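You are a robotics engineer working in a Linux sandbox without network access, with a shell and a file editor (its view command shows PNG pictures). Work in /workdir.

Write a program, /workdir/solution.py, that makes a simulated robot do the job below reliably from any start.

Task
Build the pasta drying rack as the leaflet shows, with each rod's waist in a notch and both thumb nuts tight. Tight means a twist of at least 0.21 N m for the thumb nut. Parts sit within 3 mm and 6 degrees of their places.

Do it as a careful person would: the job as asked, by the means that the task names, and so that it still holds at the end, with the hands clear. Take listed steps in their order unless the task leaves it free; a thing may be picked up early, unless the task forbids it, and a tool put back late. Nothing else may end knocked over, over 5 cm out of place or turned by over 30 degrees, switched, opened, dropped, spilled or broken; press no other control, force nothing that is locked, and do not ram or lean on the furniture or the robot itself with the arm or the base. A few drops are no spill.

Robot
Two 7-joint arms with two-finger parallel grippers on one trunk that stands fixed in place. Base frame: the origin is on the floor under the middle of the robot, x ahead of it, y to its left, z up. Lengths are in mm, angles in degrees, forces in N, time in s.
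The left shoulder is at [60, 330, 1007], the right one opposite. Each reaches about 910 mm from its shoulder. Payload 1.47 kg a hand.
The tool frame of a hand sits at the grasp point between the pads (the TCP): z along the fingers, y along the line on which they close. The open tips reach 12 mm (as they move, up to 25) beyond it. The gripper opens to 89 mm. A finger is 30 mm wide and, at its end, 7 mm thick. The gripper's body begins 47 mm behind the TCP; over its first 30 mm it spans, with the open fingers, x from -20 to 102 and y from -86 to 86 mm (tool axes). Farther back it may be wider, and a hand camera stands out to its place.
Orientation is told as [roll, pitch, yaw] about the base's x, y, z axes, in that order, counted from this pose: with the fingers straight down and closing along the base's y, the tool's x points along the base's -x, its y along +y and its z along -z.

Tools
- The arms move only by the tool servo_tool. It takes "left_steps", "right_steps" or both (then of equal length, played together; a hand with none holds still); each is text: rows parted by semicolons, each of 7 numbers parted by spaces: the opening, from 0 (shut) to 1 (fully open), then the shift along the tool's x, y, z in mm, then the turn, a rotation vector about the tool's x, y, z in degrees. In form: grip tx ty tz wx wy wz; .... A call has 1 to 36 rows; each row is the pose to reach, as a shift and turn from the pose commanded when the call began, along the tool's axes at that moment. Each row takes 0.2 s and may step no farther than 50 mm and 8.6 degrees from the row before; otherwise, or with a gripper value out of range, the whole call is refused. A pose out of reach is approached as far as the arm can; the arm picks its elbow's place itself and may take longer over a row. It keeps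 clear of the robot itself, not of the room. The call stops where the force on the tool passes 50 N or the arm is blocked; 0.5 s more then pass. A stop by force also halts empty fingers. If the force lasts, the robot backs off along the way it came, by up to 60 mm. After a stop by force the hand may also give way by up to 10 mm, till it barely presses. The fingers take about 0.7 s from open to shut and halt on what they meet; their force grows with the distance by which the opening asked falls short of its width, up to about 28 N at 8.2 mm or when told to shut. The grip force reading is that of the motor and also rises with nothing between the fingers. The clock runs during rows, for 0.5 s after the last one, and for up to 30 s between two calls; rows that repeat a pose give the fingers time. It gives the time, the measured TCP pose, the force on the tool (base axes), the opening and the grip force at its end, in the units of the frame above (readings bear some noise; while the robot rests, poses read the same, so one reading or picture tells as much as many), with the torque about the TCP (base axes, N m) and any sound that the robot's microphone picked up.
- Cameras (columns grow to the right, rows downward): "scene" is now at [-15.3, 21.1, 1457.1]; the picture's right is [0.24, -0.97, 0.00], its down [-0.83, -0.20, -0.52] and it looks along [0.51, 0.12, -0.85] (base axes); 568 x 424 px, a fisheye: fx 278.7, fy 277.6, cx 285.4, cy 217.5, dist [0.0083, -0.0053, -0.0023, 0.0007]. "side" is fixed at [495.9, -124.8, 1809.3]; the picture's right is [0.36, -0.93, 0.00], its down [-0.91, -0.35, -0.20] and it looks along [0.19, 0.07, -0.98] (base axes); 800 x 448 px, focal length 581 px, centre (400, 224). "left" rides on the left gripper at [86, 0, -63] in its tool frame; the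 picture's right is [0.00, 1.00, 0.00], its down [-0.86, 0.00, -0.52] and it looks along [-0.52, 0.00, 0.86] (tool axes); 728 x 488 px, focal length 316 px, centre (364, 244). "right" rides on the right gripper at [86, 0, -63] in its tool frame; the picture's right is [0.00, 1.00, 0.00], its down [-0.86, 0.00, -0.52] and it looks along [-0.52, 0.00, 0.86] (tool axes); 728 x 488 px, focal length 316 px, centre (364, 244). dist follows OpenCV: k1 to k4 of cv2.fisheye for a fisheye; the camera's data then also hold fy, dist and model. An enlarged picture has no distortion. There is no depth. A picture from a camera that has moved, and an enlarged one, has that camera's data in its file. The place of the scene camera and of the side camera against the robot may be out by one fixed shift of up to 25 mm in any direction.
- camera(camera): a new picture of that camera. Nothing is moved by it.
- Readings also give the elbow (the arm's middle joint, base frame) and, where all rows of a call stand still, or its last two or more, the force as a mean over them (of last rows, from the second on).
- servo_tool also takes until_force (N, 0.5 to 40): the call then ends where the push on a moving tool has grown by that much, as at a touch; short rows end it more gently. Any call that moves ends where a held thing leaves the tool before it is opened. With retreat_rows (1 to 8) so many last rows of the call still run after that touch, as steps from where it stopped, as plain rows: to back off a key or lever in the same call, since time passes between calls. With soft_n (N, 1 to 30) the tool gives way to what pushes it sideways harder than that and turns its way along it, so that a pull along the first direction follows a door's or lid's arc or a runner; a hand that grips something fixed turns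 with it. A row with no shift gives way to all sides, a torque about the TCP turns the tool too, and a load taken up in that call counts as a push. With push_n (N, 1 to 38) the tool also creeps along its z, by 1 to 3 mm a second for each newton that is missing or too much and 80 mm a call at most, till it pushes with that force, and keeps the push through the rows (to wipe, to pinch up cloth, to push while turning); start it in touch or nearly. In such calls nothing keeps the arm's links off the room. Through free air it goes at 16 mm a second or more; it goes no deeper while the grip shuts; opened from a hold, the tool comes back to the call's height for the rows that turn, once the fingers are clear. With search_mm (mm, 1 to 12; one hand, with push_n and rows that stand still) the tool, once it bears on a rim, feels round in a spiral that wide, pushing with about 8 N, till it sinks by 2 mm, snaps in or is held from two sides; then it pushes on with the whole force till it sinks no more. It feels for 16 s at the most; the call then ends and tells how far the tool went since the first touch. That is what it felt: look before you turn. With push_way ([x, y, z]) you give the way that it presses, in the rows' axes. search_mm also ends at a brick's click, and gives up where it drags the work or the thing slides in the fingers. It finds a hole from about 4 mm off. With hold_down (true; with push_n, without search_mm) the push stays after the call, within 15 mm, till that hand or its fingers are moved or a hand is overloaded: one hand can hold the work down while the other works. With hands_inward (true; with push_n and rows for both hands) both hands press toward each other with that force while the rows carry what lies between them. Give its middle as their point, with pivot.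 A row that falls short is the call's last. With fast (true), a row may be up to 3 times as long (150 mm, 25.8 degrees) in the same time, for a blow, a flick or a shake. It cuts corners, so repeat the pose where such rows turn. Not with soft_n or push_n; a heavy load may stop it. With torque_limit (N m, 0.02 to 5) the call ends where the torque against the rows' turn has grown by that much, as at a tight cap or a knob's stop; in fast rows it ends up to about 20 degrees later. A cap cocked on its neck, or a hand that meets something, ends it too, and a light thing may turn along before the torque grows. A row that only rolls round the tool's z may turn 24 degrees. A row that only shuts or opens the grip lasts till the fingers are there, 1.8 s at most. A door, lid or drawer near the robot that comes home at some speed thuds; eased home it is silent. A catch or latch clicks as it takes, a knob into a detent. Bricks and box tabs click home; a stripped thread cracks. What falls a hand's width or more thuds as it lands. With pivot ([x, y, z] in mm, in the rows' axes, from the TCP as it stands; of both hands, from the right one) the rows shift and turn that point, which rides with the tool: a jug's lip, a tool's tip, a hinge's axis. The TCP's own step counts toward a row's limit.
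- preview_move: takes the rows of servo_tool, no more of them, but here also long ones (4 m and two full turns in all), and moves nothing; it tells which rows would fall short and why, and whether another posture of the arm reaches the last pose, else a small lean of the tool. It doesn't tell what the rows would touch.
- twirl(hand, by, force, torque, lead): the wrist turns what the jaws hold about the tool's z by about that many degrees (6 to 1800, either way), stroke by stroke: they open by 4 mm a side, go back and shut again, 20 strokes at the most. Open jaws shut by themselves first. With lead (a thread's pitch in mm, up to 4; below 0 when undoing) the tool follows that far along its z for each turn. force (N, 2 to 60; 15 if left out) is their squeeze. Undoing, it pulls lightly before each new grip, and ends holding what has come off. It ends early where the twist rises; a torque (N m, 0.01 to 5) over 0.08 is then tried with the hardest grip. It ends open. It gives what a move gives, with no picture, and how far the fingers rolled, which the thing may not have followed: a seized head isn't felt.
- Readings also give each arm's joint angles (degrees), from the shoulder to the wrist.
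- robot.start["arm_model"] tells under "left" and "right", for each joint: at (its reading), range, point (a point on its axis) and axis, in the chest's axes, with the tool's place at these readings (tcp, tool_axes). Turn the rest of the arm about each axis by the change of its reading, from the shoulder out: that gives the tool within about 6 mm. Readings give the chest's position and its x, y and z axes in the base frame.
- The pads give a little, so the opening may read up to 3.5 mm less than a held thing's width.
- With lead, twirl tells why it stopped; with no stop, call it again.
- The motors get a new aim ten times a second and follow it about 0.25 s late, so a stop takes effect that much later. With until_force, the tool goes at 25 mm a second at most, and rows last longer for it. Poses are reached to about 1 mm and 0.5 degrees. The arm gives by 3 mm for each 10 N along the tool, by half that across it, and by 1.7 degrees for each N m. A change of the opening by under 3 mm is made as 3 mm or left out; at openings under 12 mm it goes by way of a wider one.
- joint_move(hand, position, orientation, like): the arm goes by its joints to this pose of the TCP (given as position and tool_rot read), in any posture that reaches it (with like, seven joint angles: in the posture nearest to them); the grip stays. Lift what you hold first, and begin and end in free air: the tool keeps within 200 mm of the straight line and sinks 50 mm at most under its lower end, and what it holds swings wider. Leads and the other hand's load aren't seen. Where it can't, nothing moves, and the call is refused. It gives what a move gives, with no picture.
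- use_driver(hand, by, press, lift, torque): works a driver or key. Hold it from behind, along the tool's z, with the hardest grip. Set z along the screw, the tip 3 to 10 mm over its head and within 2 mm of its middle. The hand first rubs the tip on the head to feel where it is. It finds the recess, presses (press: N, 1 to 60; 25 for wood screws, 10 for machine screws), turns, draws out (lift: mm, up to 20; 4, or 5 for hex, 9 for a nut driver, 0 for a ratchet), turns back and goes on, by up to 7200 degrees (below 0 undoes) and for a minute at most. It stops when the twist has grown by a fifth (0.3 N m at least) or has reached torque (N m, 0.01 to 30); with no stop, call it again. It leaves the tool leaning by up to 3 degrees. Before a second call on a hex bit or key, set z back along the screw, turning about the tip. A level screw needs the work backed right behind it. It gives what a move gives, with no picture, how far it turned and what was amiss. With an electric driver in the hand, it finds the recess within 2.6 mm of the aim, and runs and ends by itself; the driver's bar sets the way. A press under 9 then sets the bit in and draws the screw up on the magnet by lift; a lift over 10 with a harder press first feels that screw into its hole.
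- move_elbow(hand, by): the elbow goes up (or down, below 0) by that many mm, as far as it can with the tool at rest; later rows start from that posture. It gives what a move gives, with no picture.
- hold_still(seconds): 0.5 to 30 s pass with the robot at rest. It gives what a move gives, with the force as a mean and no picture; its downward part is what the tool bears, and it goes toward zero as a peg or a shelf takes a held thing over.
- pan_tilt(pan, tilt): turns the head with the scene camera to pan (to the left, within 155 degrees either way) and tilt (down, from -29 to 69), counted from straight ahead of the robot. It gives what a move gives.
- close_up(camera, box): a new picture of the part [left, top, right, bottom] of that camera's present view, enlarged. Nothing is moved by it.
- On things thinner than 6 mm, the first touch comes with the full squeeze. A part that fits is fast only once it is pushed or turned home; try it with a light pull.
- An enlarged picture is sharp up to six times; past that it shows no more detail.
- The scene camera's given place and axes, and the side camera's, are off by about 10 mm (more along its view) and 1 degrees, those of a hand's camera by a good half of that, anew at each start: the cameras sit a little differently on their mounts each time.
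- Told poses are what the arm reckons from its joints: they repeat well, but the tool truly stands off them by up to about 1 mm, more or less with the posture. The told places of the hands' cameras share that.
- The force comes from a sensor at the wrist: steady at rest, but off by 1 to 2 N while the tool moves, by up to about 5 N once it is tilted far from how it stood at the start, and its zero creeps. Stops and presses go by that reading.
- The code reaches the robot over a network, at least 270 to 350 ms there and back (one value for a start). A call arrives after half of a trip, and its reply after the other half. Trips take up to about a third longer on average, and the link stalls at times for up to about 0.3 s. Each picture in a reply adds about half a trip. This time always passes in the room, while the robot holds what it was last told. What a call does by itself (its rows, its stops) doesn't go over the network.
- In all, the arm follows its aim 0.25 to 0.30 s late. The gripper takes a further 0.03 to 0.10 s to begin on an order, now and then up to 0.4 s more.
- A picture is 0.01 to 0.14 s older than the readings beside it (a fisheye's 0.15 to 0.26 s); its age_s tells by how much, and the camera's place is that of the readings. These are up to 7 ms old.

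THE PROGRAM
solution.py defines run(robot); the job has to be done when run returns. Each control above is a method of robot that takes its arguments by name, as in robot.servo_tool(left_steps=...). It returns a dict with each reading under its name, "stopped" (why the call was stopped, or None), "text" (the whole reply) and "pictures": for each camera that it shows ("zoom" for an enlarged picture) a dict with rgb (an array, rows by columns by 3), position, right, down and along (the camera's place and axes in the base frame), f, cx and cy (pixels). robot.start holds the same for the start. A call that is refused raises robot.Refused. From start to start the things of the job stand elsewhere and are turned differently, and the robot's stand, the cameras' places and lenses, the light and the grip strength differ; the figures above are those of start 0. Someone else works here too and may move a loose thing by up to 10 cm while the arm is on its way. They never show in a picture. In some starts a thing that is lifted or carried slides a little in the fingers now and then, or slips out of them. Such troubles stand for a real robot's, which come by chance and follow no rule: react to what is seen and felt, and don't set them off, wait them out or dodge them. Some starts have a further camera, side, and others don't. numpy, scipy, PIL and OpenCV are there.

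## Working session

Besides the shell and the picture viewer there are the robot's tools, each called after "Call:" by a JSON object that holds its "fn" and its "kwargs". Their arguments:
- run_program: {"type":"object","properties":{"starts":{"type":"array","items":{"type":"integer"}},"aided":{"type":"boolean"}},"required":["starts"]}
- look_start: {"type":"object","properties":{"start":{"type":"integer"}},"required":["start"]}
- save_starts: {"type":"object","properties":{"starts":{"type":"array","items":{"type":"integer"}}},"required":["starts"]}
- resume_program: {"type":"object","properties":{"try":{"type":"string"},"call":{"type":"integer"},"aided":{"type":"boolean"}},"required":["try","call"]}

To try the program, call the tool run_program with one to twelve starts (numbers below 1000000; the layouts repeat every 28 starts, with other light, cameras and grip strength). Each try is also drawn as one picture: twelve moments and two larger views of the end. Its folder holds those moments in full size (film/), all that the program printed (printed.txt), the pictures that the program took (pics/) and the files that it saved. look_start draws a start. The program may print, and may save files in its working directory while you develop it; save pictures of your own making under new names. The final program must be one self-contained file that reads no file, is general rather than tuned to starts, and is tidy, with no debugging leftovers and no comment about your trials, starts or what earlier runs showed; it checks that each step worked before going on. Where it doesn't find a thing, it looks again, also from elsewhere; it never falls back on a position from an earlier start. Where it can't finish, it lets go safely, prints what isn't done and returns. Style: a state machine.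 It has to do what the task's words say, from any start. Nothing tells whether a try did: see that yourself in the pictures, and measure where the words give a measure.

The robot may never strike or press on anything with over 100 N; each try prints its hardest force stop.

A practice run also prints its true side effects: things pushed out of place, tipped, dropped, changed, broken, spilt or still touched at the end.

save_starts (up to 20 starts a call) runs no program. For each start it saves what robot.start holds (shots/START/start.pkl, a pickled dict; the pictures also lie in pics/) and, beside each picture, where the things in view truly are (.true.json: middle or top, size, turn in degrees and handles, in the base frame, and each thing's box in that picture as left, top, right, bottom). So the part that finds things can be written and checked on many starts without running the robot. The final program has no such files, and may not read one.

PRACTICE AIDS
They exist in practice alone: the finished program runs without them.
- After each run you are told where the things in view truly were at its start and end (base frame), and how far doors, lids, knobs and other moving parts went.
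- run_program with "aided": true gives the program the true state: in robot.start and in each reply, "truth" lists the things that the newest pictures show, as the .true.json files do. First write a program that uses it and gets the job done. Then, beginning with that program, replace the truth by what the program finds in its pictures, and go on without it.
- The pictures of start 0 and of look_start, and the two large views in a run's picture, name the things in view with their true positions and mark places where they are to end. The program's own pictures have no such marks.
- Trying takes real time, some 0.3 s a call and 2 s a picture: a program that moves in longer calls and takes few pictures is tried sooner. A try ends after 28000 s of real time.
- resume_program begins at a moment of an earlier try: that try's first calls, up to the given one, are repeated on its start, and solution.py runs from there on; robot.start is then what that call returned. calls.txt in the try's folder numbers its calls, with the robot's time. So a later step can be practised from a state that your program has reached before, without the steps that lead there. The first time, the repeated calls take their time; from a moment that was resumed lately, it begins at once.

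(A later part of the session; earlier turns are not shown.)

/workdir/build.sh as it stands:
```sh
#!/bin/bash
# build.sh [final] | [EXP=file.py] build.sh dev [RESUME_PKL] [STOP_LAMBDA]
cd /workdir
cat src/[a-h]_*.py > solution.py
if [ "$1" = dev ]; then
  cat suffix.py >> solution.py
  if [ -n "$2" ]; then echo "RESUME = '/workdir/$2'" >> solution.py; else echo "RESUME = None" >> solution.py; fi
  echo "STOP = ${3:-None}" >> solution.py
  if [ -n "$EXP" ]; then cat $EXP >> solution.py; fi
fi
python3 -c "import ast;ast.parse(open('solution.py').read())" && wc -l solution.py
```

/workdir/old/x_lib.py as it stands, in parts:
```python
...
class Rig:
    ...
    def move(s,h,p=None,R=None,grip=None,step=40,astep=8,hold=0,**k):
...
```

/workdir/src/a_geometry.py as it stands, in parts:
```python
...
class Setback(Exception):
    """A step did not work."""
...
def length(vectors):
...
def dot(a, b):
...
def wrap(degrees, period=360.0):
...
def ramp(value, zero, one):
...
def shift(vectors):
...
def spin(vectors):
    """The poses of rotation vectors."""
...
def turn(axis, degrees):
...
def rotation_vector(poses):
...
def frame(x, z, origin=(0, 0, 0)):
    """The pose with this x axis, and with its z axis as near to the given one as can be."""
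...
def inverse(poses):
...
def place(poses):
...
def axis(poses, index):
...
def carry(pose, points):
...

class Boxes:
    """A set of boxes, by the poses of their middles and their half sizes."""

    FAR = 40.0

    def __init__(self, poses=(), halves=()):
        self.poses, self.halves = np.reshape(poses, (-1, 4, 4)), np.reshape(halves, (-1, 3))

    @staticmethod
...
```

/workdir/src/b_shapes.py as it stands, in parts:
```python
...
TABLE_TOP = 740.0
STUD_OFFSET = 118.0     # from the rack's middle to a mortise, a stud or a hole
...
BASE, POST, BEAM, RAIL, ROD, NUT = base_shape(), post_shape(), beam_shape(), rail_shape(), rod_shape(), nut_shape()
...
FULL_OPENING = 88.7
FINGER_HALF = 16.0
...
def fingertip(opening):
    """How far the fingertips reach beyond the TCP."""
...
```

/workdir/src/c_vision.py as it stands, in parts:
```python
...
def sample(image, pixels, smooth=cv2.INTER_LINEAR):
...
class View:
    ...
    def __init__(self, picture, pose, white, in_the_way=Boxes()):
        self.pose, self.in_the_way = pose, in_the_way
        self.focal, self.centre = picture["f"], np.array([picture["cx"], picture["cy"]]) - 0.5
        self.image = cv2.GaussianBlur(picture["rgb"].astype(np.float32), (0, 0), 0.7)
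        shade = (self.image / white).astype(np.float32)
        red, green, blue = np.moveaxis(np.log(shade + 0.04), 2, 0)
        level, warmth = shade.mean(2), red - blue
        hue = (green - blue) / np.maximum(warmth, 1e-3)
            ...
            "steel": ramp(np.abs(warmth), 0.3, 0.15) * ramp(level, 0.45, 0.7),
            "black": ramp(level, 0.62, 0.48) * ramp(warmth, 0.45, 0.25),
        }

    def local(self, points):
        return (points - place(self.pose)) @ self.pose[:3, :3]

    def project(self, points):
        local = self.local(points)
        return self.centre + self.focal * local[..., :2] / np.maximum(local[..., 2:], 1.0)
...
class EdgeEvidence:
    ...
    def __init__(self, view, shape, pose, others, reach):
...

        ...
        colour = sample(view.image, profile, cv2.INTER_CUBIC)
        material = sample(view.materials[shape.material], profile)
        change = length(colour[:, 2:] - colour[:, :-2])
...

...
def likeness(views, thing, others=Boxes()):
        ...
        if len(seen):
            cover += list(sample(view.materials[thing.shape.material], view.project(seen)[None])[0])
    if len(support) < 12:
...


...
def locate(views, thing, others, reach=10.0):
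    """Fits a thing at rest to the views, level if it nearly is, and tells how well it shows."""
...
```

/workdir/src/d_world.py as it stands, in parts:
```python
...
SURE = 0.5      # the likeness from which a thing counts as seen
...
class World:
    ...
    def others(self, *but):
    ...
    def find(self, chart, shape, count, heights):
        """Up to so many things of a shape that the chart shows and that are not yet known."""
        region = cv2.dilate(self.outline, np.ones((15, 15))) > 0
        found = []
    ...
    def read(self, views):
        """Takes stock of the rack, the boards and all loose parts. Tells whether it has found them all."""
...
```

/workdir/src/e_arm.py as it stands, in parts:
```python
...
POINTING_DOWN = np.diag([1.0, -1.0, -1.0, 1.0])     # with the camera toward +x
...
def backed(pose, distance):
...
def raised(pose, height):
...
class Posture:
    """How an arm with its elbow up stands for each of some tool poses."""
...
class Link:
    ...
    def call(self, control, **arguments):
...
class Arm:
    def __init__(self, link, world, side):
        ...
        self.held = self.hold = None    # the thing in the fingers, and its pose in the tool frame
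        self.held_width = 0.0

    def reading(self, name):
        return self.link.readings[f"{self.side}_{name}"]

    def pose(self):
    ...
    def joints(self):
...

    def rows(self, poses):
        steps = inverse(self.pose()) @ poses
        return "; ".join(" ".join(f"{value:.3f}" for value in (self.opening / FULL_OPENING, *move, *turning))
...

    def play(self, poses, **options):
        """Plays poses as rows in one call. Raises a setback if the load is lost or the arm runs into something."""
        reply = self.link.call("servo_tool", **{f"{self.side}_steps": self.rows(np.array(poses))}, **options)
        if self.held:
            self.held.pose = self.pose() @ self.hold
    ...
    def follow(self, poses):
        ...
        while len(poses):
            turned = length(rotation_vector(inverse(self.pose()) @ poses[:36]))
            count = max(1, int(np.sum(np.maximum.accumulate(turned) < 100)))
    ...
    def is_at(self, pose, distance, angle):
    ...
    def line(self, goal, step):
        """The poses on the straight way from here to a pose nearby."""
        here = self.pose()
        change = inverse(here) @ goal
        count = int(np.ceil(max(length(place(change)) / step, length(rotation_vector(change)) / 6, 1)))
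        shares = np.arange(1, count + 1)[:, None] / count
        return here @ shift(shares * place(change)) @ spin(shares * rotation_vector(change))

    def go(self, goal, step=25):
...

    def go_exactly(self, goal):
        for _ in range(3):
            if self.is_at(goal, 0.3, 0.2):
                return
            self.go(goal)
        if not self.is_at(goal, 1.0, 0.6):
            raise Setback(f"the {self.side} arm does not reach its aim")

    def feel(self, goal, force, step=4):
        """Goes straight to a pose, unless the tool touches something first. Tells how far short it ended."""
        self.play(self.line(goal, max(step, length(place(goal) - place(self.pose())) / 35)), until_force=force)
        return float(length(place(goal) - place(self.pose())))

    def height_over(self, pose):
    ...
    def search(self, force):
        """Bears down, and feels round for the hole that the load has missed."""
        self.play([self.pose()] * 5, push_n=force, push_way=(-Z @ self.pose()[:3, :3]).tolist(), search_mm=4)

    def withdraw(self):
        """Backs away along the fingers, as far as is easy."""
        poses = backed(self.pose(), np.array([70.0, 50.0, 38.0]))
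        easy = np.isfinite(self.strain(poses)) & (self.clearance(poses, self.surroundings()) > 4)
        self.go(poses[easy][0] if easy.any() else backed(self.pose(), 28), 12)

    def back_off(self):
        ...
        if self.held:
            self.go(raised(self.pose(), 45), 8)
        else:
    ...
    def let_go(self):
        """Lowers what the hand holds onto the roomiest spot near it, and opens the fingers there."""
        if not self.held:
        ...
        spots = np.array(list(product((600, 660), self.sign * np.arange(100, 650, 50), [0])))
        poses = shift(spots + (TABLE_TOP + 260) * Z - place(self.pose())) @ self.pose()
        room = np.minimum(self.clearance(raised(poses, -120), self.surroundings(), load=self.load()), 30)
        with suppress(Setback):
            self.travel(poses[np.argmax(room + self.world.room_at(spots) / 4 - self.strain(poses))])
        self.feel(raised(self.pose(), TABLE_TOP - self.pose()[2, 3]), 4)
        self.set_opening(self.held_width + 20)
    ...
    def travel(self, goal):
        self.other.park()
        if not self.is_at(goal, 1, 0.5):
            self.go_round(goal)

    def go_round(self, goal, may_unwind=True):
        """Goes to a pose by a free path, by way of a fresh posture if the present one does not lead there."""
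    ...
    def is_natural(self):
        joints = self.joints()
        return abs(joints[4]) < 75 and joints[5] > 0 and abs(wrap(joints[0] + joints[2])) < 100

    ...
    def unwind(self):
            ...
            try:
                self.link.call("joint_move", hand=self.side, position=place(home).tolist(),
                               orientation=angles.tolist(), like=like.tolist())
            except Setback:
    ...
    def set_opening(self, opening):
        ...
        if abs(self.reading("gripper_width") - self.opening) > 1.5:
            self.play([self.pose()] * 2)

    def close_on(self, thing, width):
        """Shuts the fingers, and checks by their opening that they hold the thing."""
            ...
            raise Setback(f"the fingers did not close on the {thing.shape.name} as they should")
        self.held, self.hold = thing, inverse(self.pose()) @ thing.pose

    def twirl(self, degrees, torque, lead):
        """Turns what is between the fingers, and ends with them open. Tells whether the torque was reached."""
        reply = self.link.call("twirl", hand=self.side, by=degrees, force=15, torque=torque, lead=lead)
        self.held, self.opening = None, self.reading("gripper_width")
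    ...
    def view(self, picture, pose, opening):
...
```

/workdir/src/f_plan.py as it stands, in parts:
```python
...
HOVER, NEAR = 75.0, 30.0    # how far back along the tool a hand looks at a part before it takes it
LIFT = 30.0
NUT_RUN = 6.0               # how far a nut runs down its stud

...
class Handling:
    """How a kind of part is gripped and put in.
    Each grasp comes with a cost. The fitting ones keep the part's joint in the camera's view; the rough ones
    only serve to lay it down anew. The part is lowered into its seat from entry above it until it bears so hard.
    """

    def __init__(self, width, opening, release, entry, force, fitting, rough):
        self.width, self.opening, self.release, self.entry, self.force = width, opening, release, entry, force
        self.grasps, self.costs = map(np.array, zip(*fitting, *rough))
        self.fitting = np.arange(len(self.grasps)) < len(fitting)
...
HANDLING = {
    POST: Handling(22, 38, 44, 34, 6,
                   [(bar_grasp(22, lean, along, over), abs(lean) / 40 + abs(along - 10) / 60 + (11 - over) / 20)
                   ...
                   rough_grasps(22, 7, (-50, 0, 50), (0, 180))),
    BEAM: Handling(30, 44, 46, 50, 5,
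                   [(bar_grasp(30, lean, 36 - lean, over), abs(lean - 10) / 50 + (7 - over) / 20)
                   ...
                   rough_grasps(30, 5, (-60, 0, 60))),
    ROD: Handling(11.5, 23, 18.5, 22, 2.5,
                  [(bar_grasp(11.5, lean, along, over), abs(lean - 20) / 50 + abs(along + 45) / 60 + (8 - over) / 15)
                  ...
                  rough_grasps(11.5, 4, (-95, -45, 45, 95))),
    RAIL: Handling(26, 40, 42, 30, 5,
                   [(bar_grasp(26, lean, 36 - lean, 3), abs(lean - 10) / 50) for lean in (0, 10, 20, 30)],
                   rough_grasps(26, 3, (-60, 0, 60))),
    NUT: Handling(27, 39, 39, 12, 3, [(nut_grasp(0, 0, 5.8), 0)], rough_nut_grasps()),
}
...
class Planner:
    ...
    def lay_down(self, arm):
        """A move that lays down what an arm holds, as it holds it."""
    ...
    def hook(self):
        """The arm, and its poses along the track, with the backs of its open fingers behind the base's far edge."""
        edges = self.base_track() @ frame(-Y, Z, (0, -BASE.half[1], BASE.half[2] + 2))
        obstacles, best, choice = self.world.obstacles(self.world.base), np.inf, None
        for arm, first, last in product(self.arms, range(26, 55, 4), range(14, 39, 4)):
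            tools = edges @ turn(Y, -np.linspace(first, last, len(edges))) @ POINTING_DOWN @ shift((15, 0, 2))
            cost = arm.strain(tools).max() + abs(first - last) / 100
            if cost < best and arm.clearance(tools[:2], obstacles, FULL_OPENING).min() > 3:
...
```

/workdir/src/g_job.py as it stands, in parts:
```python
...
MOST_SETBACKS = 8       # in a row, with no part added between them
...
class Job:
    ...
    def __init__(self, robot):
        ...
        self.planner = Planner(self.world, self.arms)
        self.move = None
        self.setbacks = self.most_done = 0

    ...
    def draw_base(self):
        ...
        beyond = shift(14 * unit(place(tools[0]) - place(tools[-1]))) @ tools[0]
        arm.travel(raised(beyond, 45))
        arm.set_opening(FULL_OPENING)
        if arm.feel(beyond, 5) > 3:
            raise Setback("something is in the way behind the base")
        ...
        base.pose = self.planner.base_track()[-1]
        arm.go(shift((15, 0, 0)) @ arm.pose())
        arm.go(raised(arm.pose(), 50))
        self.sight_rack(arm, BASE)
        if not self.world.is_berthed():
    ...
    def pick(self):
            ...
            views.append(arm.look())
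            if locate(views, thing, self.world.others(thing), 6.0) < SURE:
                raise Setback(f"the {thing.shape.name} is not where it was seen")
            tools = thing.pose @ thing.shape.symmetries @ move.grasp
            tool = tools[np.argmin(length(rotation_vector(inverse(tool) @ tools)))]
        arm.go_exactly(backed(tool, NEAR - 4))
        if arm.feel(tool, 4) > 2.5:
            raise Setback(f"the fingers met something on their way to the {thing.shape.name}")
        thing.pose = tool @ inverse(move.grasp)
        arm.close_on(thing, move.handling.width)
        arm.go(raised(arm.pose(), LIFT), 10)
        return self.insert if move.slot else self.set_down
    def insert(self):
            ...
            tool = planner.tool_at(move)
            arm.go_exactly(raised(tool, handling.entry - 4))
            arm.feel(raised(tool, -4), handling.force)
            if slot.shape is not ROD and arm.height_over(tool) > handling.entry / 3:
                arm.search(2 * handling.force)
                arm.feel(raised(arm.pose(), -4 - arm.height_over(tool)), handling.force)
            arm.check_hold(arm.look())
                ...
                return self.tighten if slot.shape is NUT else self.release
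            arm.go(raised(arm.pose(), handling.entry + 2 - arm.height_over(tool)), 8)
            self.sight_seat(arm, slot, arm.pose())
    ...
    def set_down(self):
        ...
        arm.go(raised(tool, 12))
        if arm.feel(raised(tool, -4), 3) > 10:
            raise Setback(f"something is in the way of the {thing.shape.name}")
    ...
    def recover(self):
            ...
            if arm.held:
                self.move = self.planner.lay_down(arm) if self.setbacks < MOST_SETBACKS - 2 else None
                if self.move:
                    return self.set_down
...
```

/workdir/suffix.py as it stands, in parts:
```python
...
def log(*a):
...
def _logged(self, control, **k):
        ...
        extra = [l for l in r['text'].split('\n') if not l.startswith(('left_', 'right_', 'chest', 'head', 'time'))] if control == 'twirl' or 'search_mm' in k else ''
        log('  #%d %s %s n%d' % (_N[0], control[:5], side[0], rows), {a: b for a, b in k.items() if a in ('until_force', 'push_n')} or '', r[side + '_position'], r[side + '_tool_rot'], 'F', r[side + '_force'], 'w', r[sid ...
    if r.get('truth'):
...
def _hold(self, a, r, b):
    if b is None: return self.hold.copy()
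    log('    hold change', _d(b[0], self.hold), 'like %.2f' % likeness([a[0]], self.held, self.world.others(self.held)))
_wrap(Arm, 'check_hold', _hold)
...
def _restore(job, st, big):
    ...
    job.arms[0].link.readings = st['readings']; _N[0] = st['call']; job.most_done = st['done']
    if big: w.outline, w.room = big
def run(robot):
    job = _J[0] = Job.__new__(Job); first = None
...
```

```bash
cd /workdir && python3 - <<'EOF'
import re
def sub(f,a,b,n=1):
    s=open('src/'+f).read(); assert s.count(a)>=1,(f,a); open('src/'+f,'w').write(s.replace(a,b) if n==0 else s.replace(a,b,n))
# lenient wood
sub('c_vision.py','''            "black": ramp(level, 0.62, 0.48) * ramp(warmth, 0.45, 0.25),
        }
''','''            "black": ramp(level, 0.62, 0.48) * ramp(warmth, 0.45, 0.25),
        }

    def resembles(self, material):
        """How much each pixel may be of a material. In the shade, light wood looks like dark wood."""
        shaded = 0.5 * self.materials["dark"] if material == "light" else 0
        return np.maximum(self.materials[material], shaded)
''')
sub('c_vision.py','material = sample(view.materials[shape.material], profile)','material = sample(view.resembles(shape.material), profile)')
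sub('c_vision.py','sample(view.materials[thing.shape.material], view.project(seen)[None])','sample(view.resembles(thing.shape.material), view.project(seen)[None])')
sub('d_world.py','region = cv2.dilate(self.outline, np.ones((15, 15))) > 0','region = (cv2.dilate(self.outline, np.ones((15, 15))) if shape is NUT else self.outline) > 0')
# aim tracking
sub('e_arm.py','''        self.held_width = 0.0

''','''        self.held_width = 0.0
        self.aim = self.taken_at = self.pose()      # the pose last commanded, and the one of the last grip

''')
sub('e_arm.py','''    def rows(self, poses):
        steps = inverse(self.pose()) @ poses''','''    def move(self, control, **arguments):
        """Calls a control after which the arm aims at where it is."""
        reply = self.link.call(control, hand=self.side, **arguments)
        self.aim = self.pose()
        return reply

    def rows(self, poses):
        steps = inverse(self.aim) @ poses''')
sub('e_arm.py','''**options)
        if self.held:''','''**options)
        as_asked = not reply["stopped"] and self.is_at(poses[-1], 2.0, 1.2)
        self.aim = between(poses[-1], self.pose(), 0.3) if as_asked else self.pose()
        if self.held:''')
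sub('e_arm.py','''rotation_vector(inverse(self.pose()) @ poses[:36])''','''rotation_vector(inverse(self.aim) @ poses[:36])''')
sub('e_arm.py','''        here = self.pose()
        change = inverse(here) @ goal
        count = int(np.ceil(max(length(place(change)) / step, length(rotation_vector(change)) / 6, 1)))
        shares = np.arange(1, count + 1)[:, None] / count
        return here @ shift(shares * place(change)) @ spin(shares * rotation_vector(change))
''','''        change = inverse(self.aim) @ goal
        count = int(np.ceil(max(length(place(change)) / step, length(rotation_vector(change)) / 6, 1)))
        return between(self.aim, goal, np.arange(1, count + 1)[:, None] / count)
''')
sub('a_geometry.py','''class Boxes:''','''def between(start, end, shares):
    """The poses at so much of the straight way from one pose to another."""
    change = inverse(start) @ end
    return start @ shift(shares * place(change)) @ spin(shares * rotation_vector(change))


class Boxes:''')
sub('e_arm.py','''    def go_exactly(self, goal):
        for _ in range(3):
            if self.is_at(goal, 0.3, 0.2):
                return
            self.go(goal)
        if not self.is_at(goal, 1.0, 0.6):
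            raise Setback(f"the {self.side} arm does not reach its aim")
''','''    def line_up(self, goal, points, way):
        """Goes to a pose, and tries again till some points of the tool are well in line for a move along a way."""
        for slack in (0.4, 0.5, 0.6, 0.7, 0.8, 1.0, 2.0):
            self.go(goal)
            misses = carry(self.pose(), points) - carry(goal, points)
            if length(np.cross(misses, way)).max() < slack:
                return
        raise Setback(f"the {self.side} arm does not reach its aim")
''')
sub('e_arm.py','''    def feel(self, goal, force, step=4):
        """Goes straight to a pose, unless the tool touches something first. Tells how far short it ended."""
        self.play(self.line(goal, max(step, length(place(goal) - place(self.pose())) / 35)), until_force=force)
        return float(length(place(goal) - place(self.pose())))
''','''    def feel(self, goal, way, force):
        """Goes along a way as far as a pose, unless the tool touches something first. Tells how far short it ended."""
        distance = dot(place(goal) - place(self.aim), way)
        self.play(self.line(shift(distance * way) @ self.aim, max(4, distance / 35)), until_force=force)
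        return float(dot(place(goal) - place(self.pose()), way))
''')
sub('e_arm.py','self.play([self.pose()] * 5, push_n','self.play([self.aim] * 5, push_n')
sub('e_arm.py','poses = backed(self.pose(), np.array([70.0, 50.0, 38.0]))','poses = backed(self.aim, np.array([70.0, 50.0, 38.0]))')
sub('e_arm.py','else backed(self.pose(), 28), 12)','else backed(self.aim, 28), 12)')
sub('e_arm.py','self.go(raised(self.pose(), 45), 8)','self.go(raised(self.aim, 45), 8)')
sub('e_arm.py','''        """Lowers what the hand holds onto the roomiest spot near it, and opens the fingers there."""''','''        """Lowers what the hand holds onto the roomiest spot, as it lay before, and opens the fingers there."""''')
sub('e_arm.py','poses = shift(spots + (TABLE_TOP + 260) * Z - place(self.pose())) @ self.pose()','poses = shift(spots + (TABLE_TOP + 160) * Z - place(self.taken_at)) @ self.taken_at')
sub('e_arm.py','raised(poses, -120)','raised(poses, -90)')
sub('e_arm.py','self.feel(raised(self.pose(), TABLE_TOP - self.pose()[2, 3]), 4)','self.feel(shift(TABLE_TOP * Z), -Z, 4)')
sub('e_arm.py','''        if not self.is_at(goal, 1, 0.5):
            self.go_round(goal)
''','''        if not self.is_at(goal, 1.2, 0.7):
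            self.raise_elbow()
            self.go_round(goal)

    def raise_elbow(self):
        """Over many moves the elbow drifts aside, while paths are planned for an elbow that is up."""
        sunk = Posture(self.shoulder, self.pose()[None]).elbow[0, 2] - self.reading("elbow")[2]
        if sunk > 25:
            with suppress(Setback):
                self.move("move_elbow", by=float(sunk))
''')
sub('e_arm.py','''                self.link.call("joint_move", hand=self.side, position=place(home).tolist(),
                               orientation=angles.tolist(), like=like.tolist())''','''                self.move("joint_move", position=place(home).tolist(), orientation=angles.tolist(), like=like.tolist())''')
sub('e_arm.py','abs(wrap(joints[0] + joints[2])) < 100','abs(joints[2]) < 45')
sub('e_arm.py','self.play([self.pose()] * 2)','self.play([self.aim] * 2)')
sub('e_arm.py','self.held, self.hold = thing, inverse(self.pose()) @ thing.pose','self.held, self.hold, self.taken_at = thing, inverse(self.pose()) @ thing.pose, self.pose()')
sub('e_arm.py','self.link.call("twirl", hand=self.side, by','self.move("twirl", by')
# hook
sub('f_plan.py','frame(-Y, Z, (0, -BASE.half[1], BASE.half[2] + 2))','frame(-Y, Z, (0, -BASE.half[1], BASE.half[2]))')
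sub('f_plan.py','''            tools = edges @ turn(Y, -np.linspace(first, last, len(edges))) @ POINTING_DOWN @ shift((15, 0, 2))
''','''            leans = np.linspace(first, last, len(edges))
            sunk = HOOK_DEPTH / np.cos(np.radians(leans)) - fingertip(FULL_OPENING)
            tools = edges @ turn(Y, -leans) @ POINTING_DOWN @ shift(FINGER_HALF * X + np.outer(sunk, Z))
''')
sub('f_plan.py','''NUT_RUN = 6.0 ''','''HOOK_DEPTH = 23.0           # how far the fingertips reach down behind the base
NUT_RUN = 6.0 ''')
sub('g_job.py','''        arm.travel(raised(beyond, 45))
        arm.set_opening(FULL_OPENING)
        if arm.feel(beyond, 5) > 3:''','''        arm.travel(raised(beyond, 55))
        arm.set_opening(FULL_OPENING)
        if arm.feel(beyond, -Z, 5) > 3:''')
sub('g_job.py','''        arm.go(shift((15, 0, 0)) @ arm.pose())
        arm.go(raised(arm.pose(), 50))
''','''        with suppress(Setback):     # the robot stops when the base leaves both fingers, as if it had lost a load
            arm.go(shift(15 * X) @ tools[-1], 5)
        arm.go(shift(15 * X + 55 * Z) @ tools[-1], 12)
''')
sub('g_job.py','''            if locate(views, thing, self.world.others(thing), 6.0) < SURE:
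                raise''','''            seen_at = place(thing.pose)
            if locate(views, thing, self.world.others(thing), 6.0) < SURE or length(place(thing.pose) - seen_at) > 12:
                raise''')
sub('g_job.py','''        arm.go_exactly(backed(tool, NEAR - 4))
        if arm.feel(tool, 4) > 2.5:''','''        arm.line_up(backed(tool, NEAR - 4), np.zeros((1, 3)), axis(tool, 2))
        if arm.feel(tool, axis(tool, 2), 4) > 2.5:''')
sub('g_job.py','''        thing.pose = tool @ inverse(move.grasp)
        arm.close_on(thing, move.handling.width)
        arm.go(raised(arm.pose(), LIFT), 10)''','''        arm.close_on(thing, move.handling.width, move.grasp)
        arm.go(raised(arm.aim, LIFT), 10)''')
sub('e_arm.py','''    def close_on(self, thing, width):''','''    def close_on(self, thing, width, grasp):''')
sub('e_arm.py','''        self.held, self.hold, self.taken_at = thing, inverse(self.pose()) @ thing.pose, self.pose()''','''        # The pads centre and square the thing between them, and leave the rest of its pose as it was.
        off = inverse(self.pose()) @ thing.pose @ grasp
        self.hold = shift(place(off) * (1, 0, 1)) @ spin(rotation_vector(off) * Y) @ inverse(grasp)
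        self.held, self.taken_at = thing, self.pose()''')
sub('g_job.py','''            arm.go_exactly(raised(tool, handling.entry - 4))
            arm.feel(raised(tool, -4), handling.force)''','''            arm.line_up(raised(tool, handling.entry - 4), carry(arm.hold, handling.joints), Z)
            arm.feel(raised(tool, -4), -Z, handling.force)''')
sub('g_job.py','arm.feel(raised(arm.pose(), -4 - arm.height_over(tool)), handling.force)','arm.feel(raised(tool, -4), -Z, handling.force)')
sub('g_job.py','arm.go(raised(arm.pose(), handling.entry + 2 - arm.height_over(tool)), 8)','arm.go(raised(arm.aim, handling.entry + 2 - arm.height_over(tool)), 8)')
sub('g_job.py','arm.feel(raised(tool, -4), 3) > 10','arm.feel(raised(tool, -4), -Z, 3) > 10')
sub('f_plan.py','''    def __init__(self, width, opening, release, entry, force, fitting, rough):
''','''    def __init__(self, width, opening, release, entry, force, joints, fitting, rough):
''')
sub('f_plan.py','''        self.grasps, self.costs = map''','''        self.joints = np.outer(joints, X)
        self.grasps, self.costs = map''')
sub('f_plan.py','Handling(22, 38, 44, 34, 6,','Handling(22, 38, 44, 34, 6, [-POST.half[0]],')
sub('f_plan.py','Handling(30, 44, 46, 50, 5,','Handling(30, 44, 46, 50, 5, [-STUD_OFFSET, STUD_OFFSET],')
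sub('f_plan.py','Handling(11.5, 23, 18.5, 22, 2.5,','Handling(11.5, 23, 18.5, 22, 2.5, [0],')
sub('f_plan.py','Handling(26, 40, 42, 30, 5,','Handling(26, 40, 42, 30, 5, [-STUD_OFFSET, STUD_OFFSET],')
sub('f_plan.py','Handling(27, 39, 39, 12, 3,','Handling(27, 39, 39, 12, 3, [0],')
sub('f_plan.py','''The part is lowered into its seat from entry above it until it bears so hard.
''','''The part is lowered into its seat from entry above it until it bears so hard.
    Its joints lie so far along it.
''')
sub('g_job.py','''                self.move = self.planner.lay_down(arm) if self.setbacks < MOST_SETBACKS - 2 else None
                if self.move:''','''                self.move = self.rescue = None if self.move is self.rescue else self.planner.lay_down(arm)
                if self.move:''')
sub('g_job.py','''        self.move = None
''','''        self.move = self.rescue = None      # the present move, and the last one made only to free a hand
''')
EOF
cat > ed.py <<'EOF'
def sub(f,a,b,n=1):
    s=open('/workdir/src/'+f).read(); assert s.count(a)>=1,(f,a); open('/workdir/src/'+f,'w').write(s.replace(a,b) if n==0 else s.replace(a,b,n))
EOF
grep -n "go_exactly\|\.feel(" src/[a-h]_*.py | cut -c1-150
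sed -i "s/'like %.2f' % likeness(\[a\[0\]\], self.held, self.world.others(self.held)))/'like %.2f' % likeness([a[0]], self.held, self.world.others(self.held)))/" suffix.py
python3 - <<'EOF'
s=open('/workdir/suffix.py').read()
s=s.replace("""    if big: w.outline, w.room = big""","""    if big: w.outline, w.room = big
    for a in job.arms: a.aim = a.taken_at = a.pose()""")
s=s.replace("""'j', np.round(r[side + '_joint angles']).astype(int), 't', r['time_s'], r['stopped'] or ''""","""'j', np.round(r[side + '_joint angles']).astype(int), 't%.0f' % r['time_s'], (r['stopped'] or '')[:130]""")
open('/workdir/suffix.py','w').write(s)
EOF
./build.sh dev runs/011_start2/s0024.pkl "lambda job,name: job.setbacks>=2"
```

```text
src/e_arm.py:278:        self.feel(shift(TABLE_TOP * Z), -Z, 4)
src/g_job.py:79:        if arm.feel(beyond, -Z, 5) > 3:
src/g_job.py:109:        if arm.feel(tool, axis(tool, 2), 4) > 2.5:
src/g_job.py:124:            arm.feel(raised(tool, -4), -Z, handling.force)
src/g_job.py:127:                arm.feel(raised(tool, -4), -Z, handling.force)
src/g_job.py:168:        if arm.feel(raised(tool, -4), -Z, 3) > 10:
1975 solution.py
```

Call:
{"fn": "resume_program", "kwargs": {"try": "011_start2", "call": 24, "aided": true}}

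```text
start 2: the program ran to its end; ended at 489 s after 271 calls; force stops 0; side effects: rack post1 is still touched; picture: runs/013_start2/film.png
truly, at the start (base frame, mm): pasta rack base middle [733.0, -201.0, 754.0], turned -91.0 degrees; square post middle [711.0, -532.0, 771.0], turned -92.0 degrees; square post middle [709.0, -582.0, 771.0], turned -92.0 degrees; notched beam middle [713.0, -420.0, 770.0], turned -2.0 degrees; clamp rail middle [711.0, -478.0, 766.0], turned -2.0 degrees; drying rod middle [698.0, 200.0, 768.0], turned -91.0 degrees; drying rod middle [697.0, 169.0, 768.0], turned -91.0 degrees; drying rod middle [696.0, 138.0, 768.0], turned -91.0 degrees; drying rod middle [695.0, 107.0, 768.0], turned -91.0 degrees; drying rod middle [695.0, 76.0, 768.0], turned -91.0 degrees; drying rod middle [694.0, 45.0, 768.0], turned -91.0 degrees; drying rod middle [693.0, 14.0, 768.0], turned -91.0 degrees; drying rod middle [693.0, -17.0, 768.0], turned -91.0 degrees; thumb nut middle [663.0, -640.0, 760.0], turned -3.0 degrees; thumb nut middle [569.0, -629.0, 760.0], turned 59.0 degrees; rack rod board middle [695.0, 91.0, 754.0], turned -91.0 degrees
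truly, at the end (base frame, mm): pasta rack base middle [611.0, -200.0, 754.0], turned -91.0 degrees; square post middle [613.0, -82.0, 868.0], turned -1.0 degrees; square post middle [662.0, -347.0, 843.0], turned 1.0 degrees; notched beam middle [713.0, -420.0, 770.0], turned -2.0 degrees; clamp rail middle [711.0, -478.0, 766.0], turned -2.0 degrees; drying rod middle [698.0, 200.0, 768.0], turned -91.0 degrees; drying rod middle [697.0, 169.0, 768.0], turned -91.0 degrees; drying rod middle [696.0, 138.0, 768.0], turned -91.0 degrees; drying rod middle [695.0, 107.0, 768.0], turned -91.0 degrees; drying rod middle [695.0, 76.0, 768.0], turned -91.0 degrees; drying rod middle [694.0, 45.0, 768.0], turned -91.0 degrees; drying rod middle [693.0, 14.0, 768.0], turned -91.0 degrees; drying rod middle [693.0, -17.0, 768.0], turned -91.0 degrees; thumb nut middle [663.0, -640.0, 760.0], turned -3.0 degrees; thumb nut middle [569.0, -629.0, 760.0], turned 59.0 degrees; rack frame board middle [709.0, -524.0, 750.0], turned -92.0 degrees
Setback in insert: the right post does not go into its seat.
Setback in insert: the right post does not go into its seat.
calls 295 real 721
```

```bash
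cd /workdir && cat > lg.sh <<'EOF'
#!/bin/bash
# lg.sh RUN [from_call to_call] : compact log
f=$(ls -d runs/$1*|head -1)/log.txt
if [ -z "$2" ]; then grep -E "^==|^!!|sits|holds|Error|Traceback" $f | cut -c1-${W:-130}; else
awk -v a=$2 -v b=$3 '{ if (match($0,/#[0-9]+/)) n=substr($0,RSTART+1,RLENGTH-1)+0; else if (match($0,/call [0-9]+/)) n=substr($0,RSTART+5,RLENGTH-5)+0; if (n>=a && n<=b) print }' $f | sed -E "s/ j \[[^]]*\]//; s/\{'until_force': ([0-9.]+)\}/uf\1/; s/ +/ /g; s/, /,/g" | cut -c1-${W:-190}; fi
EOF
chmod +x lg.sh; ./lg.sh 013 34 190 | grep -v picture
```

```text
 rack [('base',[0.5,-0.2,-1.0])] like [0.96] base [ 732.7 -200.7 754.4] 89.39 tips []
 #36 servo r n7 [842.4,-201.6,819.5] [-0.3,26.1,179.4] F [0.5,-0.1,-0.2] w 88.9 t52 
 #37 servo r n14 uf5 [843.0,-201.4,764.3] [-0.3,26.1,179.4] F [0.1,-0.2,0.0] w 88.9 t56 
 #38 servo r n4 [827.9,-201.2,763.9] [-0.3,26.1,179.4] F [0.2,-0.2,0.1] w 88.9 t58 
 #39 servo r n21 [704.1,-201.6,772.3] [-0.2,15.0,179.1] F [10.3,-1.4,7.8] w 90.4 t63 
 #40 servo r n4 [707.1,-202.0,757.2] [-0.3,13.7,179.1] F [6.2,-0.4,6.0] w 89.7 t64 
 #41 servo r n6 [705.5,-200.5,808.9] [0.5,13.1,179.9] F [0.0,-0.2,-0.1] w 88.9 t66 
 #43 servo r n6 [555.2,-193.5,936.0] [0.5,13.2,179.9] F [-0.1,-0.3,-0.2] w 88.9 t69 
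 #47 servo r n4 [649.1,-258.0,903.8] [0.6,13.3,179.8] F [0.1,0.3,-0.2] w 88.9 t72 
 rack [('base',[8.6,1.3,-0.0])] like [0.96] base [ 610.6 -199.4 754.4] 89.37 tips []
== choose call 49 real 51 
== pick call 49 real 52 right post -> left post g16
 #51 servo r n9 [725.7,-531.8,862.0] [-0.1,0.1,177.5] F [-0.2,-0.1,0.0] w 88.9 t78 
 #52 servo r n2 [725.7,-531.4,862.0] [-0.1,0.1,177.6] F [0.0,-0.3,-0.1] w 38.4 t79 
 #53 servo r n2 [725.7,-531.4,862.0] [-0.1,0.1,177.6] F [0.0,-0.3,-0.1] w 38.4 t80 
 locate post [ 0.7 -0.6 -0.4] [ 691.4 -530.5 772.2] x[ 0.999 -0.04 0. ] z[-0. 0. 1.] like 0.96
 #56 servo r n3 [725.6,-531.8,816.5] [-0.1,0.0,177.5] F [0.1,-0.2,-0.1] w 38.4 t84 
 locate post [0. 0.1 0.5] [ 691.4 -530.4 772.7] x[ 0.999 -0.04 0. ] z[-0. 0. 1.] like 0.93
 #59 servo r n2 [726.3,-532.1,812.6] [-0.1,0.1,177.6] F [-0.2,-0.3,0.0] w 38.4 t87 
 #60 servo r n7 uf4 [726.2,-531.9,786.7] [-0.1,0.0,177.6] F [0.0,-0.1,0.2] w 38.4 t89 
 #61 servo r n2 [726.3,-531.5,786.9] [0.1,0.0,177.8] F [-0.2,0.0,0.0] w 22.0 t91 
 #62 servo r n5 [726.4,-531.5,816.4] [0.1,0.1,177.8] F [-0.2,-0.1,-0.8] w 22.0 t93 
== insert call 62 real 74 
 #64 servo r n19 [662.4,-206.7,843.3] [12.2,3.6,-83.5] F [0.7,0.4,-0.5] w 22.0 t98 
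 #65 servo r n4 [650.0,-145.5,827.1] [14.9,-0.1,-65.9] F [0.1,-0.4,-0.7] w 22.0 t100 
 #69 servo r n15 [623.2,-77.3,859.1] [-1.2,14.6,-160.5] F [0.1,-0.1,-0.5] w 22.0 t106 
 #70 servo r n8 [611.4,-46.7,841.4] [-10.6,10.6,158.1] F [-0.5,-0.3,-1.0] w 22.0 t108 
 rack [('base',[0.0,0.1,0.1])] like [0.94] base [ 610.7 -199.3 754.5] 89.39 tips []
 #74 servo r n22 [611.3,-86.0,966.5] [-48.3,62.8,-144.7] F [0.6,-0.1,-0.3] w 22.0 t116 
 #75 servo r n10 [612.2,-95.0,917.5] [131.2,90.0,40.9] F [0.6,-0.3,0.0] w 22.0 t119 
 hold change [-0.1 -0. -0.9] [ 0. -0.3 -0. ] like 0.63
 #78 servo r n2 [611.9,-96.2,914.5] [-0.7,89.6,-91.2] F [0.5,-0.3,0.0] w 22.0 t122 
 #79 servo r n9 uf6 [611.9,-96.0,884.1] [-5.9,89.7,-96.4] F [0.3,-0.5,1.2] w 22.0 t125 stopped in row 9 (right hand): the force on the tool changed by as much as was asked; the commanded pos
 hold change [ 0.1 -0. -0. ] [-0.1 -0.1 -0. ] like 0.62
 sits left post True [0.2 0.3 0. ] 0.1
== release call 81 real 137 
 #82 servo r n2 [611.9,-96.0,884.1] [-7.0,89.7,-97.5] F [0.4,-0.4,0.8] w 44.1 t128 
 #83 servo r n7 [610.4,-166.3,884.1] [-6.7,89.6,-97.2] F [0.5,-0.4,0.9] w 44.1 t131 
 sits left post True [ 0.1 -0.6 0.2] 0.7
 holds left post True like 0.66
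== choose call 85 real 146 
== pick call 85 real 146 right post -> right post g14
 #86 move_ r n1 [610.9,-166.2,885.0] [5.5,89.7,-85.0] F [0.2,-0.2,1.0] w 44.1 t134 
 #88 servo r n21 [680.8,-504.1,865.1] [-18.8,5.3,-165.6] F [0.0,-0.1,0.1] w 44.1 t140 
 #89 servo r n6 [697.3,-584.3,861.2] [-3.0,0.4,177.5] F [-0.4,-0.2,-0.1] w 44.1 t142 
 #90 servo r n2 [697.4,-584.0,861.1] [-3.1,0.4,177.6] F [-0.4,-0.2,0.2] w 38.0 t144 
 #91 servo r n2 [697.9,-584.2,861.6] [-3.0,0.3,177.8] F [0.1,0.1,0.3] w 38.0 t145 
 locate post [ 0.8 -0.9 0.4] [ 689.3 -580. 773.2] x[ 0.999 -0.042 0.013] z[-0.014 -0.038 0.999] like 1.00
 #94 servo r n3 [697.8,-582.1,816.8] [-2.1,0.5,177.8] F [-0.1,-0.2,0.0] w 38.0 t148 
 locate post [-0. -0.4 -0.8] [ 689.3 -580.3 772.4] x[ 0.999 -0.041 0. ] z[-0. -0. 1.] like 0.97
 #97 servo r n2 [699.3,-580.6,812.1] [0.1,-0.1,177.8] F [-0.4,0.0,0.4] w 38.0 t151 
 #98 servo r n7 uf4 [699.2,-580.8,785.9] [0.1,-0.1,177.8] F [-0.3,-0.2,0.2] w 38.0 t153 
 #99 servo r n2 [699.2,-580.7,786.2] [0.1,-0.1,177.8] F [-0.6,0.2,1.8] w 22.0 t155 
 #100 servo r n4 [699.0,-580.5,816.7] [0.1,-0.1,177.8] F [-0.3,0.0,-0.7] w 22.0 t156 
== insert call 100 real 173 
 #102 servo r n19 [625.8,-242.6,829.4] [-14.9,-0.2,91.1] F [-0.1,-0.1,-0.8] w 22.0 t162 
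 #105 preview right hand would fall short: row 27,28 (row 27: joint 7 at its end (1 is at the shoulder); short by 1.0 mm and 47.0 degrees; another posture of the arm reaches the last pose)
 #106 preview right hand would fall short: row 26,27,28 (row 26: joint 7 at its end (1 is at the shoulder); short by 2.0 mm and 48.0 degrees; another posture of the arm reaches the last pose
 #107 preview right hand would fall short: row 29 (row 29: joint 7 at its end (1 is at the shoulder); short by 1.0 mm and 47.0 degrees; another posture of the arm reaches the last pose)
 #109 servo r n12 [420.5,-540.3,1059.7] [-0.1,15.2,159.8] F [-0.1,0.1,-0.8] w 22.0 t168 
 #110 joint r n1 [420.2,-540.5,1059.8] [-0.2,14.9,159.9] F [0.0,-0.4,-0.7] w 22.0 t170 
 #112 servo r n15 [630.5,-378.3,881.9] [14.6,2.5,-101.3] F [0.0,-0.5,-0.5] w 22.0 t174 
 #113 servo r n3 [658.0,-356.2,858.1] [15.3,-0.3,-88.7] F [-0.3,-0.7,-0.6] w 22.0 t176 
 rack [('base',[0.1,0.5,-0.2]),('post',[0.4,0.5,-0.2])] like [0.91] base [ 610.7 -198.9 754.3] 89.23 tips [array([612.5,-83.3,991.5])]
 #117 servo r n18 [608.9,-330.1,892.6] [-14.2,89.7,-104.7] F [0.4,-0.5,-0.1] w 22.0 t183 
 hold change [ 8.8 -0. -0.7] [ 0. -0.3 -0. ] like 0.81
 #121 servo r n2 [608.6,-331.6,883.8] [-6.8,89.6,-97.9] F [0.7,-0.6,-0.1] w 22.0 t186 
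 hold change [ 0.9 -0. 0.1] [0. 0.1 0. ] like 0.81
 #124 servo r n2 [608.7,-331.5,878.6] [-5.1,89.6,-96.1] F [0.6,0.0,0.1] w 22.0 t189 
 #125 servo r n2 [608.7,-331.6,878.7] [-6.8,89.6,-97.9] F [0.5,-0.3,0.1] w 22.0 t191 
 #126 servo r n2 [608.8,-331.6,878.6] [-4.6,89.6,-95.1] F [0.6,-0.3,0.2] w 22.0 t192 
 #127 servo r n9 uf6 [609.2,-331.2,859.0] [-4.9,89.7,-95.5] F [0.2,0.0,1.2] w 22.0 t194 stopped in row 8 (right hand): the force on the tool changed by as much as was asked; the commanded po
 hold change [ 0. -0. 0.1] [0. 0.1 0. ] like 0.76
 sits right post False [ 0.4 -0.2 9.9] 0.1
 #130 servo r n5 [609.1,-331.2,885.3] [-7.4,89.6,-97.9] F [0.2,-0.4,0.0] w 22.0 t198 
 #132 servo r n24 [617.4,-282.8,907.9] [-42.2,3.5,172.2] F [-0.8,-0.5,-0.4] w 22.0 t204 
 #133 servo r n19 [626.1,-242.5,829.8] [-15.0,-0.1,91.3] F [-0.6,-0.1,-0.8] w 22.0 t209 
 #136 preview right hand would fall short: row 27 (row 27: joint 7 at its end (1 is at the shoulder); short by 1.0 mm and 47.0 degrees; another posture of the arm reaches the last pose)
 #137 preview right hand would fall short: row 27,28 (row 27: joint 7 at its end (1 is at the shoulder); short by 1.0 mm and 47.0 degrees; another posture of the arm reaches the last pose)
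 #138 preview right hand would fall short: row 26,27,28 (row 26: joint 7 at its end (1 is at the shoulder); short by 1.0 mm and 48.0 degrees; another posture of the arm reaches the last pose
 #140 servo r n12 [420.8,-539.7,1058.9] [-0.4,14.9,159.9] F [0.1,0.1,-0.8] w 22.0 t216 
 #141 joint r n1 [420.1,-540.0,1059.9] [0.3,14.9,160.1] F [-0.4,-0.1,-0.6] w 22.0 t218 
 #143 servo r n15 [631.2,-376.8,883.8] [14.9,3.0,-101.2] F [-0.3,-0.4,-0.6] w 22.0 t223 
 #144 servo r n3 [657.2,-355.6,857.3] [15.2,-0.1,-89.0] F [-0.4,-0.2,-0.8] w 22.0 t224 
 rack [('base',[-0.0,-0.2,-0.0]),('post',[-0.0,-0.2,-0.0])] like [0.94] base [ 610.7 -199.1 754.3] 89.24 tips [array([612.5,-83.5,991.5])]
 #148 servo r n19 [608.8,-331.7,882.5] [54.8,90.0,-36.0] F [0.3,-0.4,0.1] w 22.0 t231 
 hold change [ 0.3 0. -0.1] [ 0. -0.1 0. ] like 0.81
 #151 servo r n2 [608.8,-331.6,878.5] [44.6,90.0,-46.2] F [0.4,-0.8,0.1] w 22.0 t234 
 #152 servo r n9 uf6 [609.0,-331.5,858.9] [146.4,90.0,55.6] F [0.3,-0.3,0.8] w 22.0 t236 stopped in row 8 (right hand): the force on the tool changed by as much as was asked; the commanded p
 hold change [ 0. -0. 0.1] [ 0. 0.1 -0. ] like 0.77
 sits right post False [ 0. 0.1 10.3] 0.2
 #155 servo r n5 [608.4,-331.6,883.8] [-35.3,89.5,-126.1] F [0.5,-0.5,0.2] w 22.0 t240 
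 #157 servo r n24 [617.5,-283.3,908.2] [-42.0,3.6,172.1] F [-0.2,-0.5,0.1] w 22.0 t246 
 #158 servo r n19 [625.0,-242.5,829.4] [-15.0,0.0,91.4] F [-0.2,-0.7,-0.3] w 22.0 t251 
 #162 servo r n15 [642.6,-304.1,858.5] [1.8,14.5,-171.5] F [0.0,0.0,-0.7] w 22.0 t257 
 #163 servo r n13 [658.1,-356.0,857.8] [14.7,0.0,-89.0] F [-0.3,-0.3,-0.8] w 22.0 t261 
 rack [('base',[-0.2,0.0,-0.1]),('post',[-0.1,0.0,-0.1])] like [0.93] base [ 610.5 -199.1 754.2] 89.28 tips [array([612.6,-83.4,991.4])]
 #167 servo r n19 [608.7,-331.3,882.5] [24.2,90.0,-66.4] F [0.3,-0.3,-0.1] w 22.0 t268 
 hold change [ 0.2 0. -0. ] [ 0. -0.1 0.1] like 0.80
 #170 servo r n2 [608.8,-331.2,878.3] [37.3,90.0,-53.4] F [0.6,-0.4,0.0] w 22.0 t271 
 #171 servo r n2 [608.7,-331.2,878.5] [41.6,90.0,-49.0] F [0.6,-0.5,0.1] w 22.0 t272 
 #172 servo r n2 [608.7,-331.2,878.5] [43.4,90.0,-47.3] F [0.6,-0.5,0.2] w 22.0 t273 
 #173 servo r n9 uf6 [608.8,-332.1,858.9] [161.3,90.0,70.6] F [0.4,0.0,1.1] w 22.0 t276 stopped in row 8 (right hand): the force on the tool changed by as much as was asked; the commanded po
 hold change [ 0. -0. 0.] [ 0. 0.1 -0. ] like 0.77
 sits right post False [-0.4 -0.2 10.6] 0.3
 #176 servo r n5 [608.5,-331.3,883.8] [-5.1,89.6,-95.8] F [0.5,-0.4,-0.1] w 22.0 t280 
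 #178 servo r n23 [617.4,-283.3,930.0] [-42.0,3.5,172.0] F [0.0,-0.2,0.1] w 22.0 t286 
 #179 servo r n22 [625.3,-242.2,829.0] [-15.1,0.4,91.4] F [-0.2,-0.1,-0.7] w 22.0 t291 
 #183 servo r n15 [642.8,-304.0,858.1] [2.0,15.0,-171.3] F [-0.3,-0.2,-1.1] w 22.0 t297 
 #184 servo r n13 [657.8,-356.0,858.1] [14.8,-0.1,-88.9] F [-0.2,-0.2,-1.0] w 22.0 t300 
 rack [('base',[0.0,0.0,0.1]),('post',[0.2,0.0,0.1])] like [0.94] base [ 610.5 -199. 754.3] 89.29 tips [array([613. ,-83.4,991.4])]
!! SETBACK the right post does not go into its seat
== recover call 186 real 425 
== set_down call 186 real 428 
 #188 servo r n7 [759.2,-240.0,793.4] [-0.2,-0.1,-90.2] F [-0.7,-0.2,-1.3] w 22.0 t308 
 hold change [1.7 0. 0.5] [0. 0.1 0. ] like 0.86
```

```bash
cd /workdir && grep picture runs/013_start2/log.txt | awk '{print $1}' | head -20 | tr '\n' ' '; python3 vv.py 013 77 85 119 129
```

```text
#30 #34 #45 #49 #55 #58 #67 #72 #77 #81 #85 #93 #96 #104 #115 #119 #123 #129 #135 #146 
```

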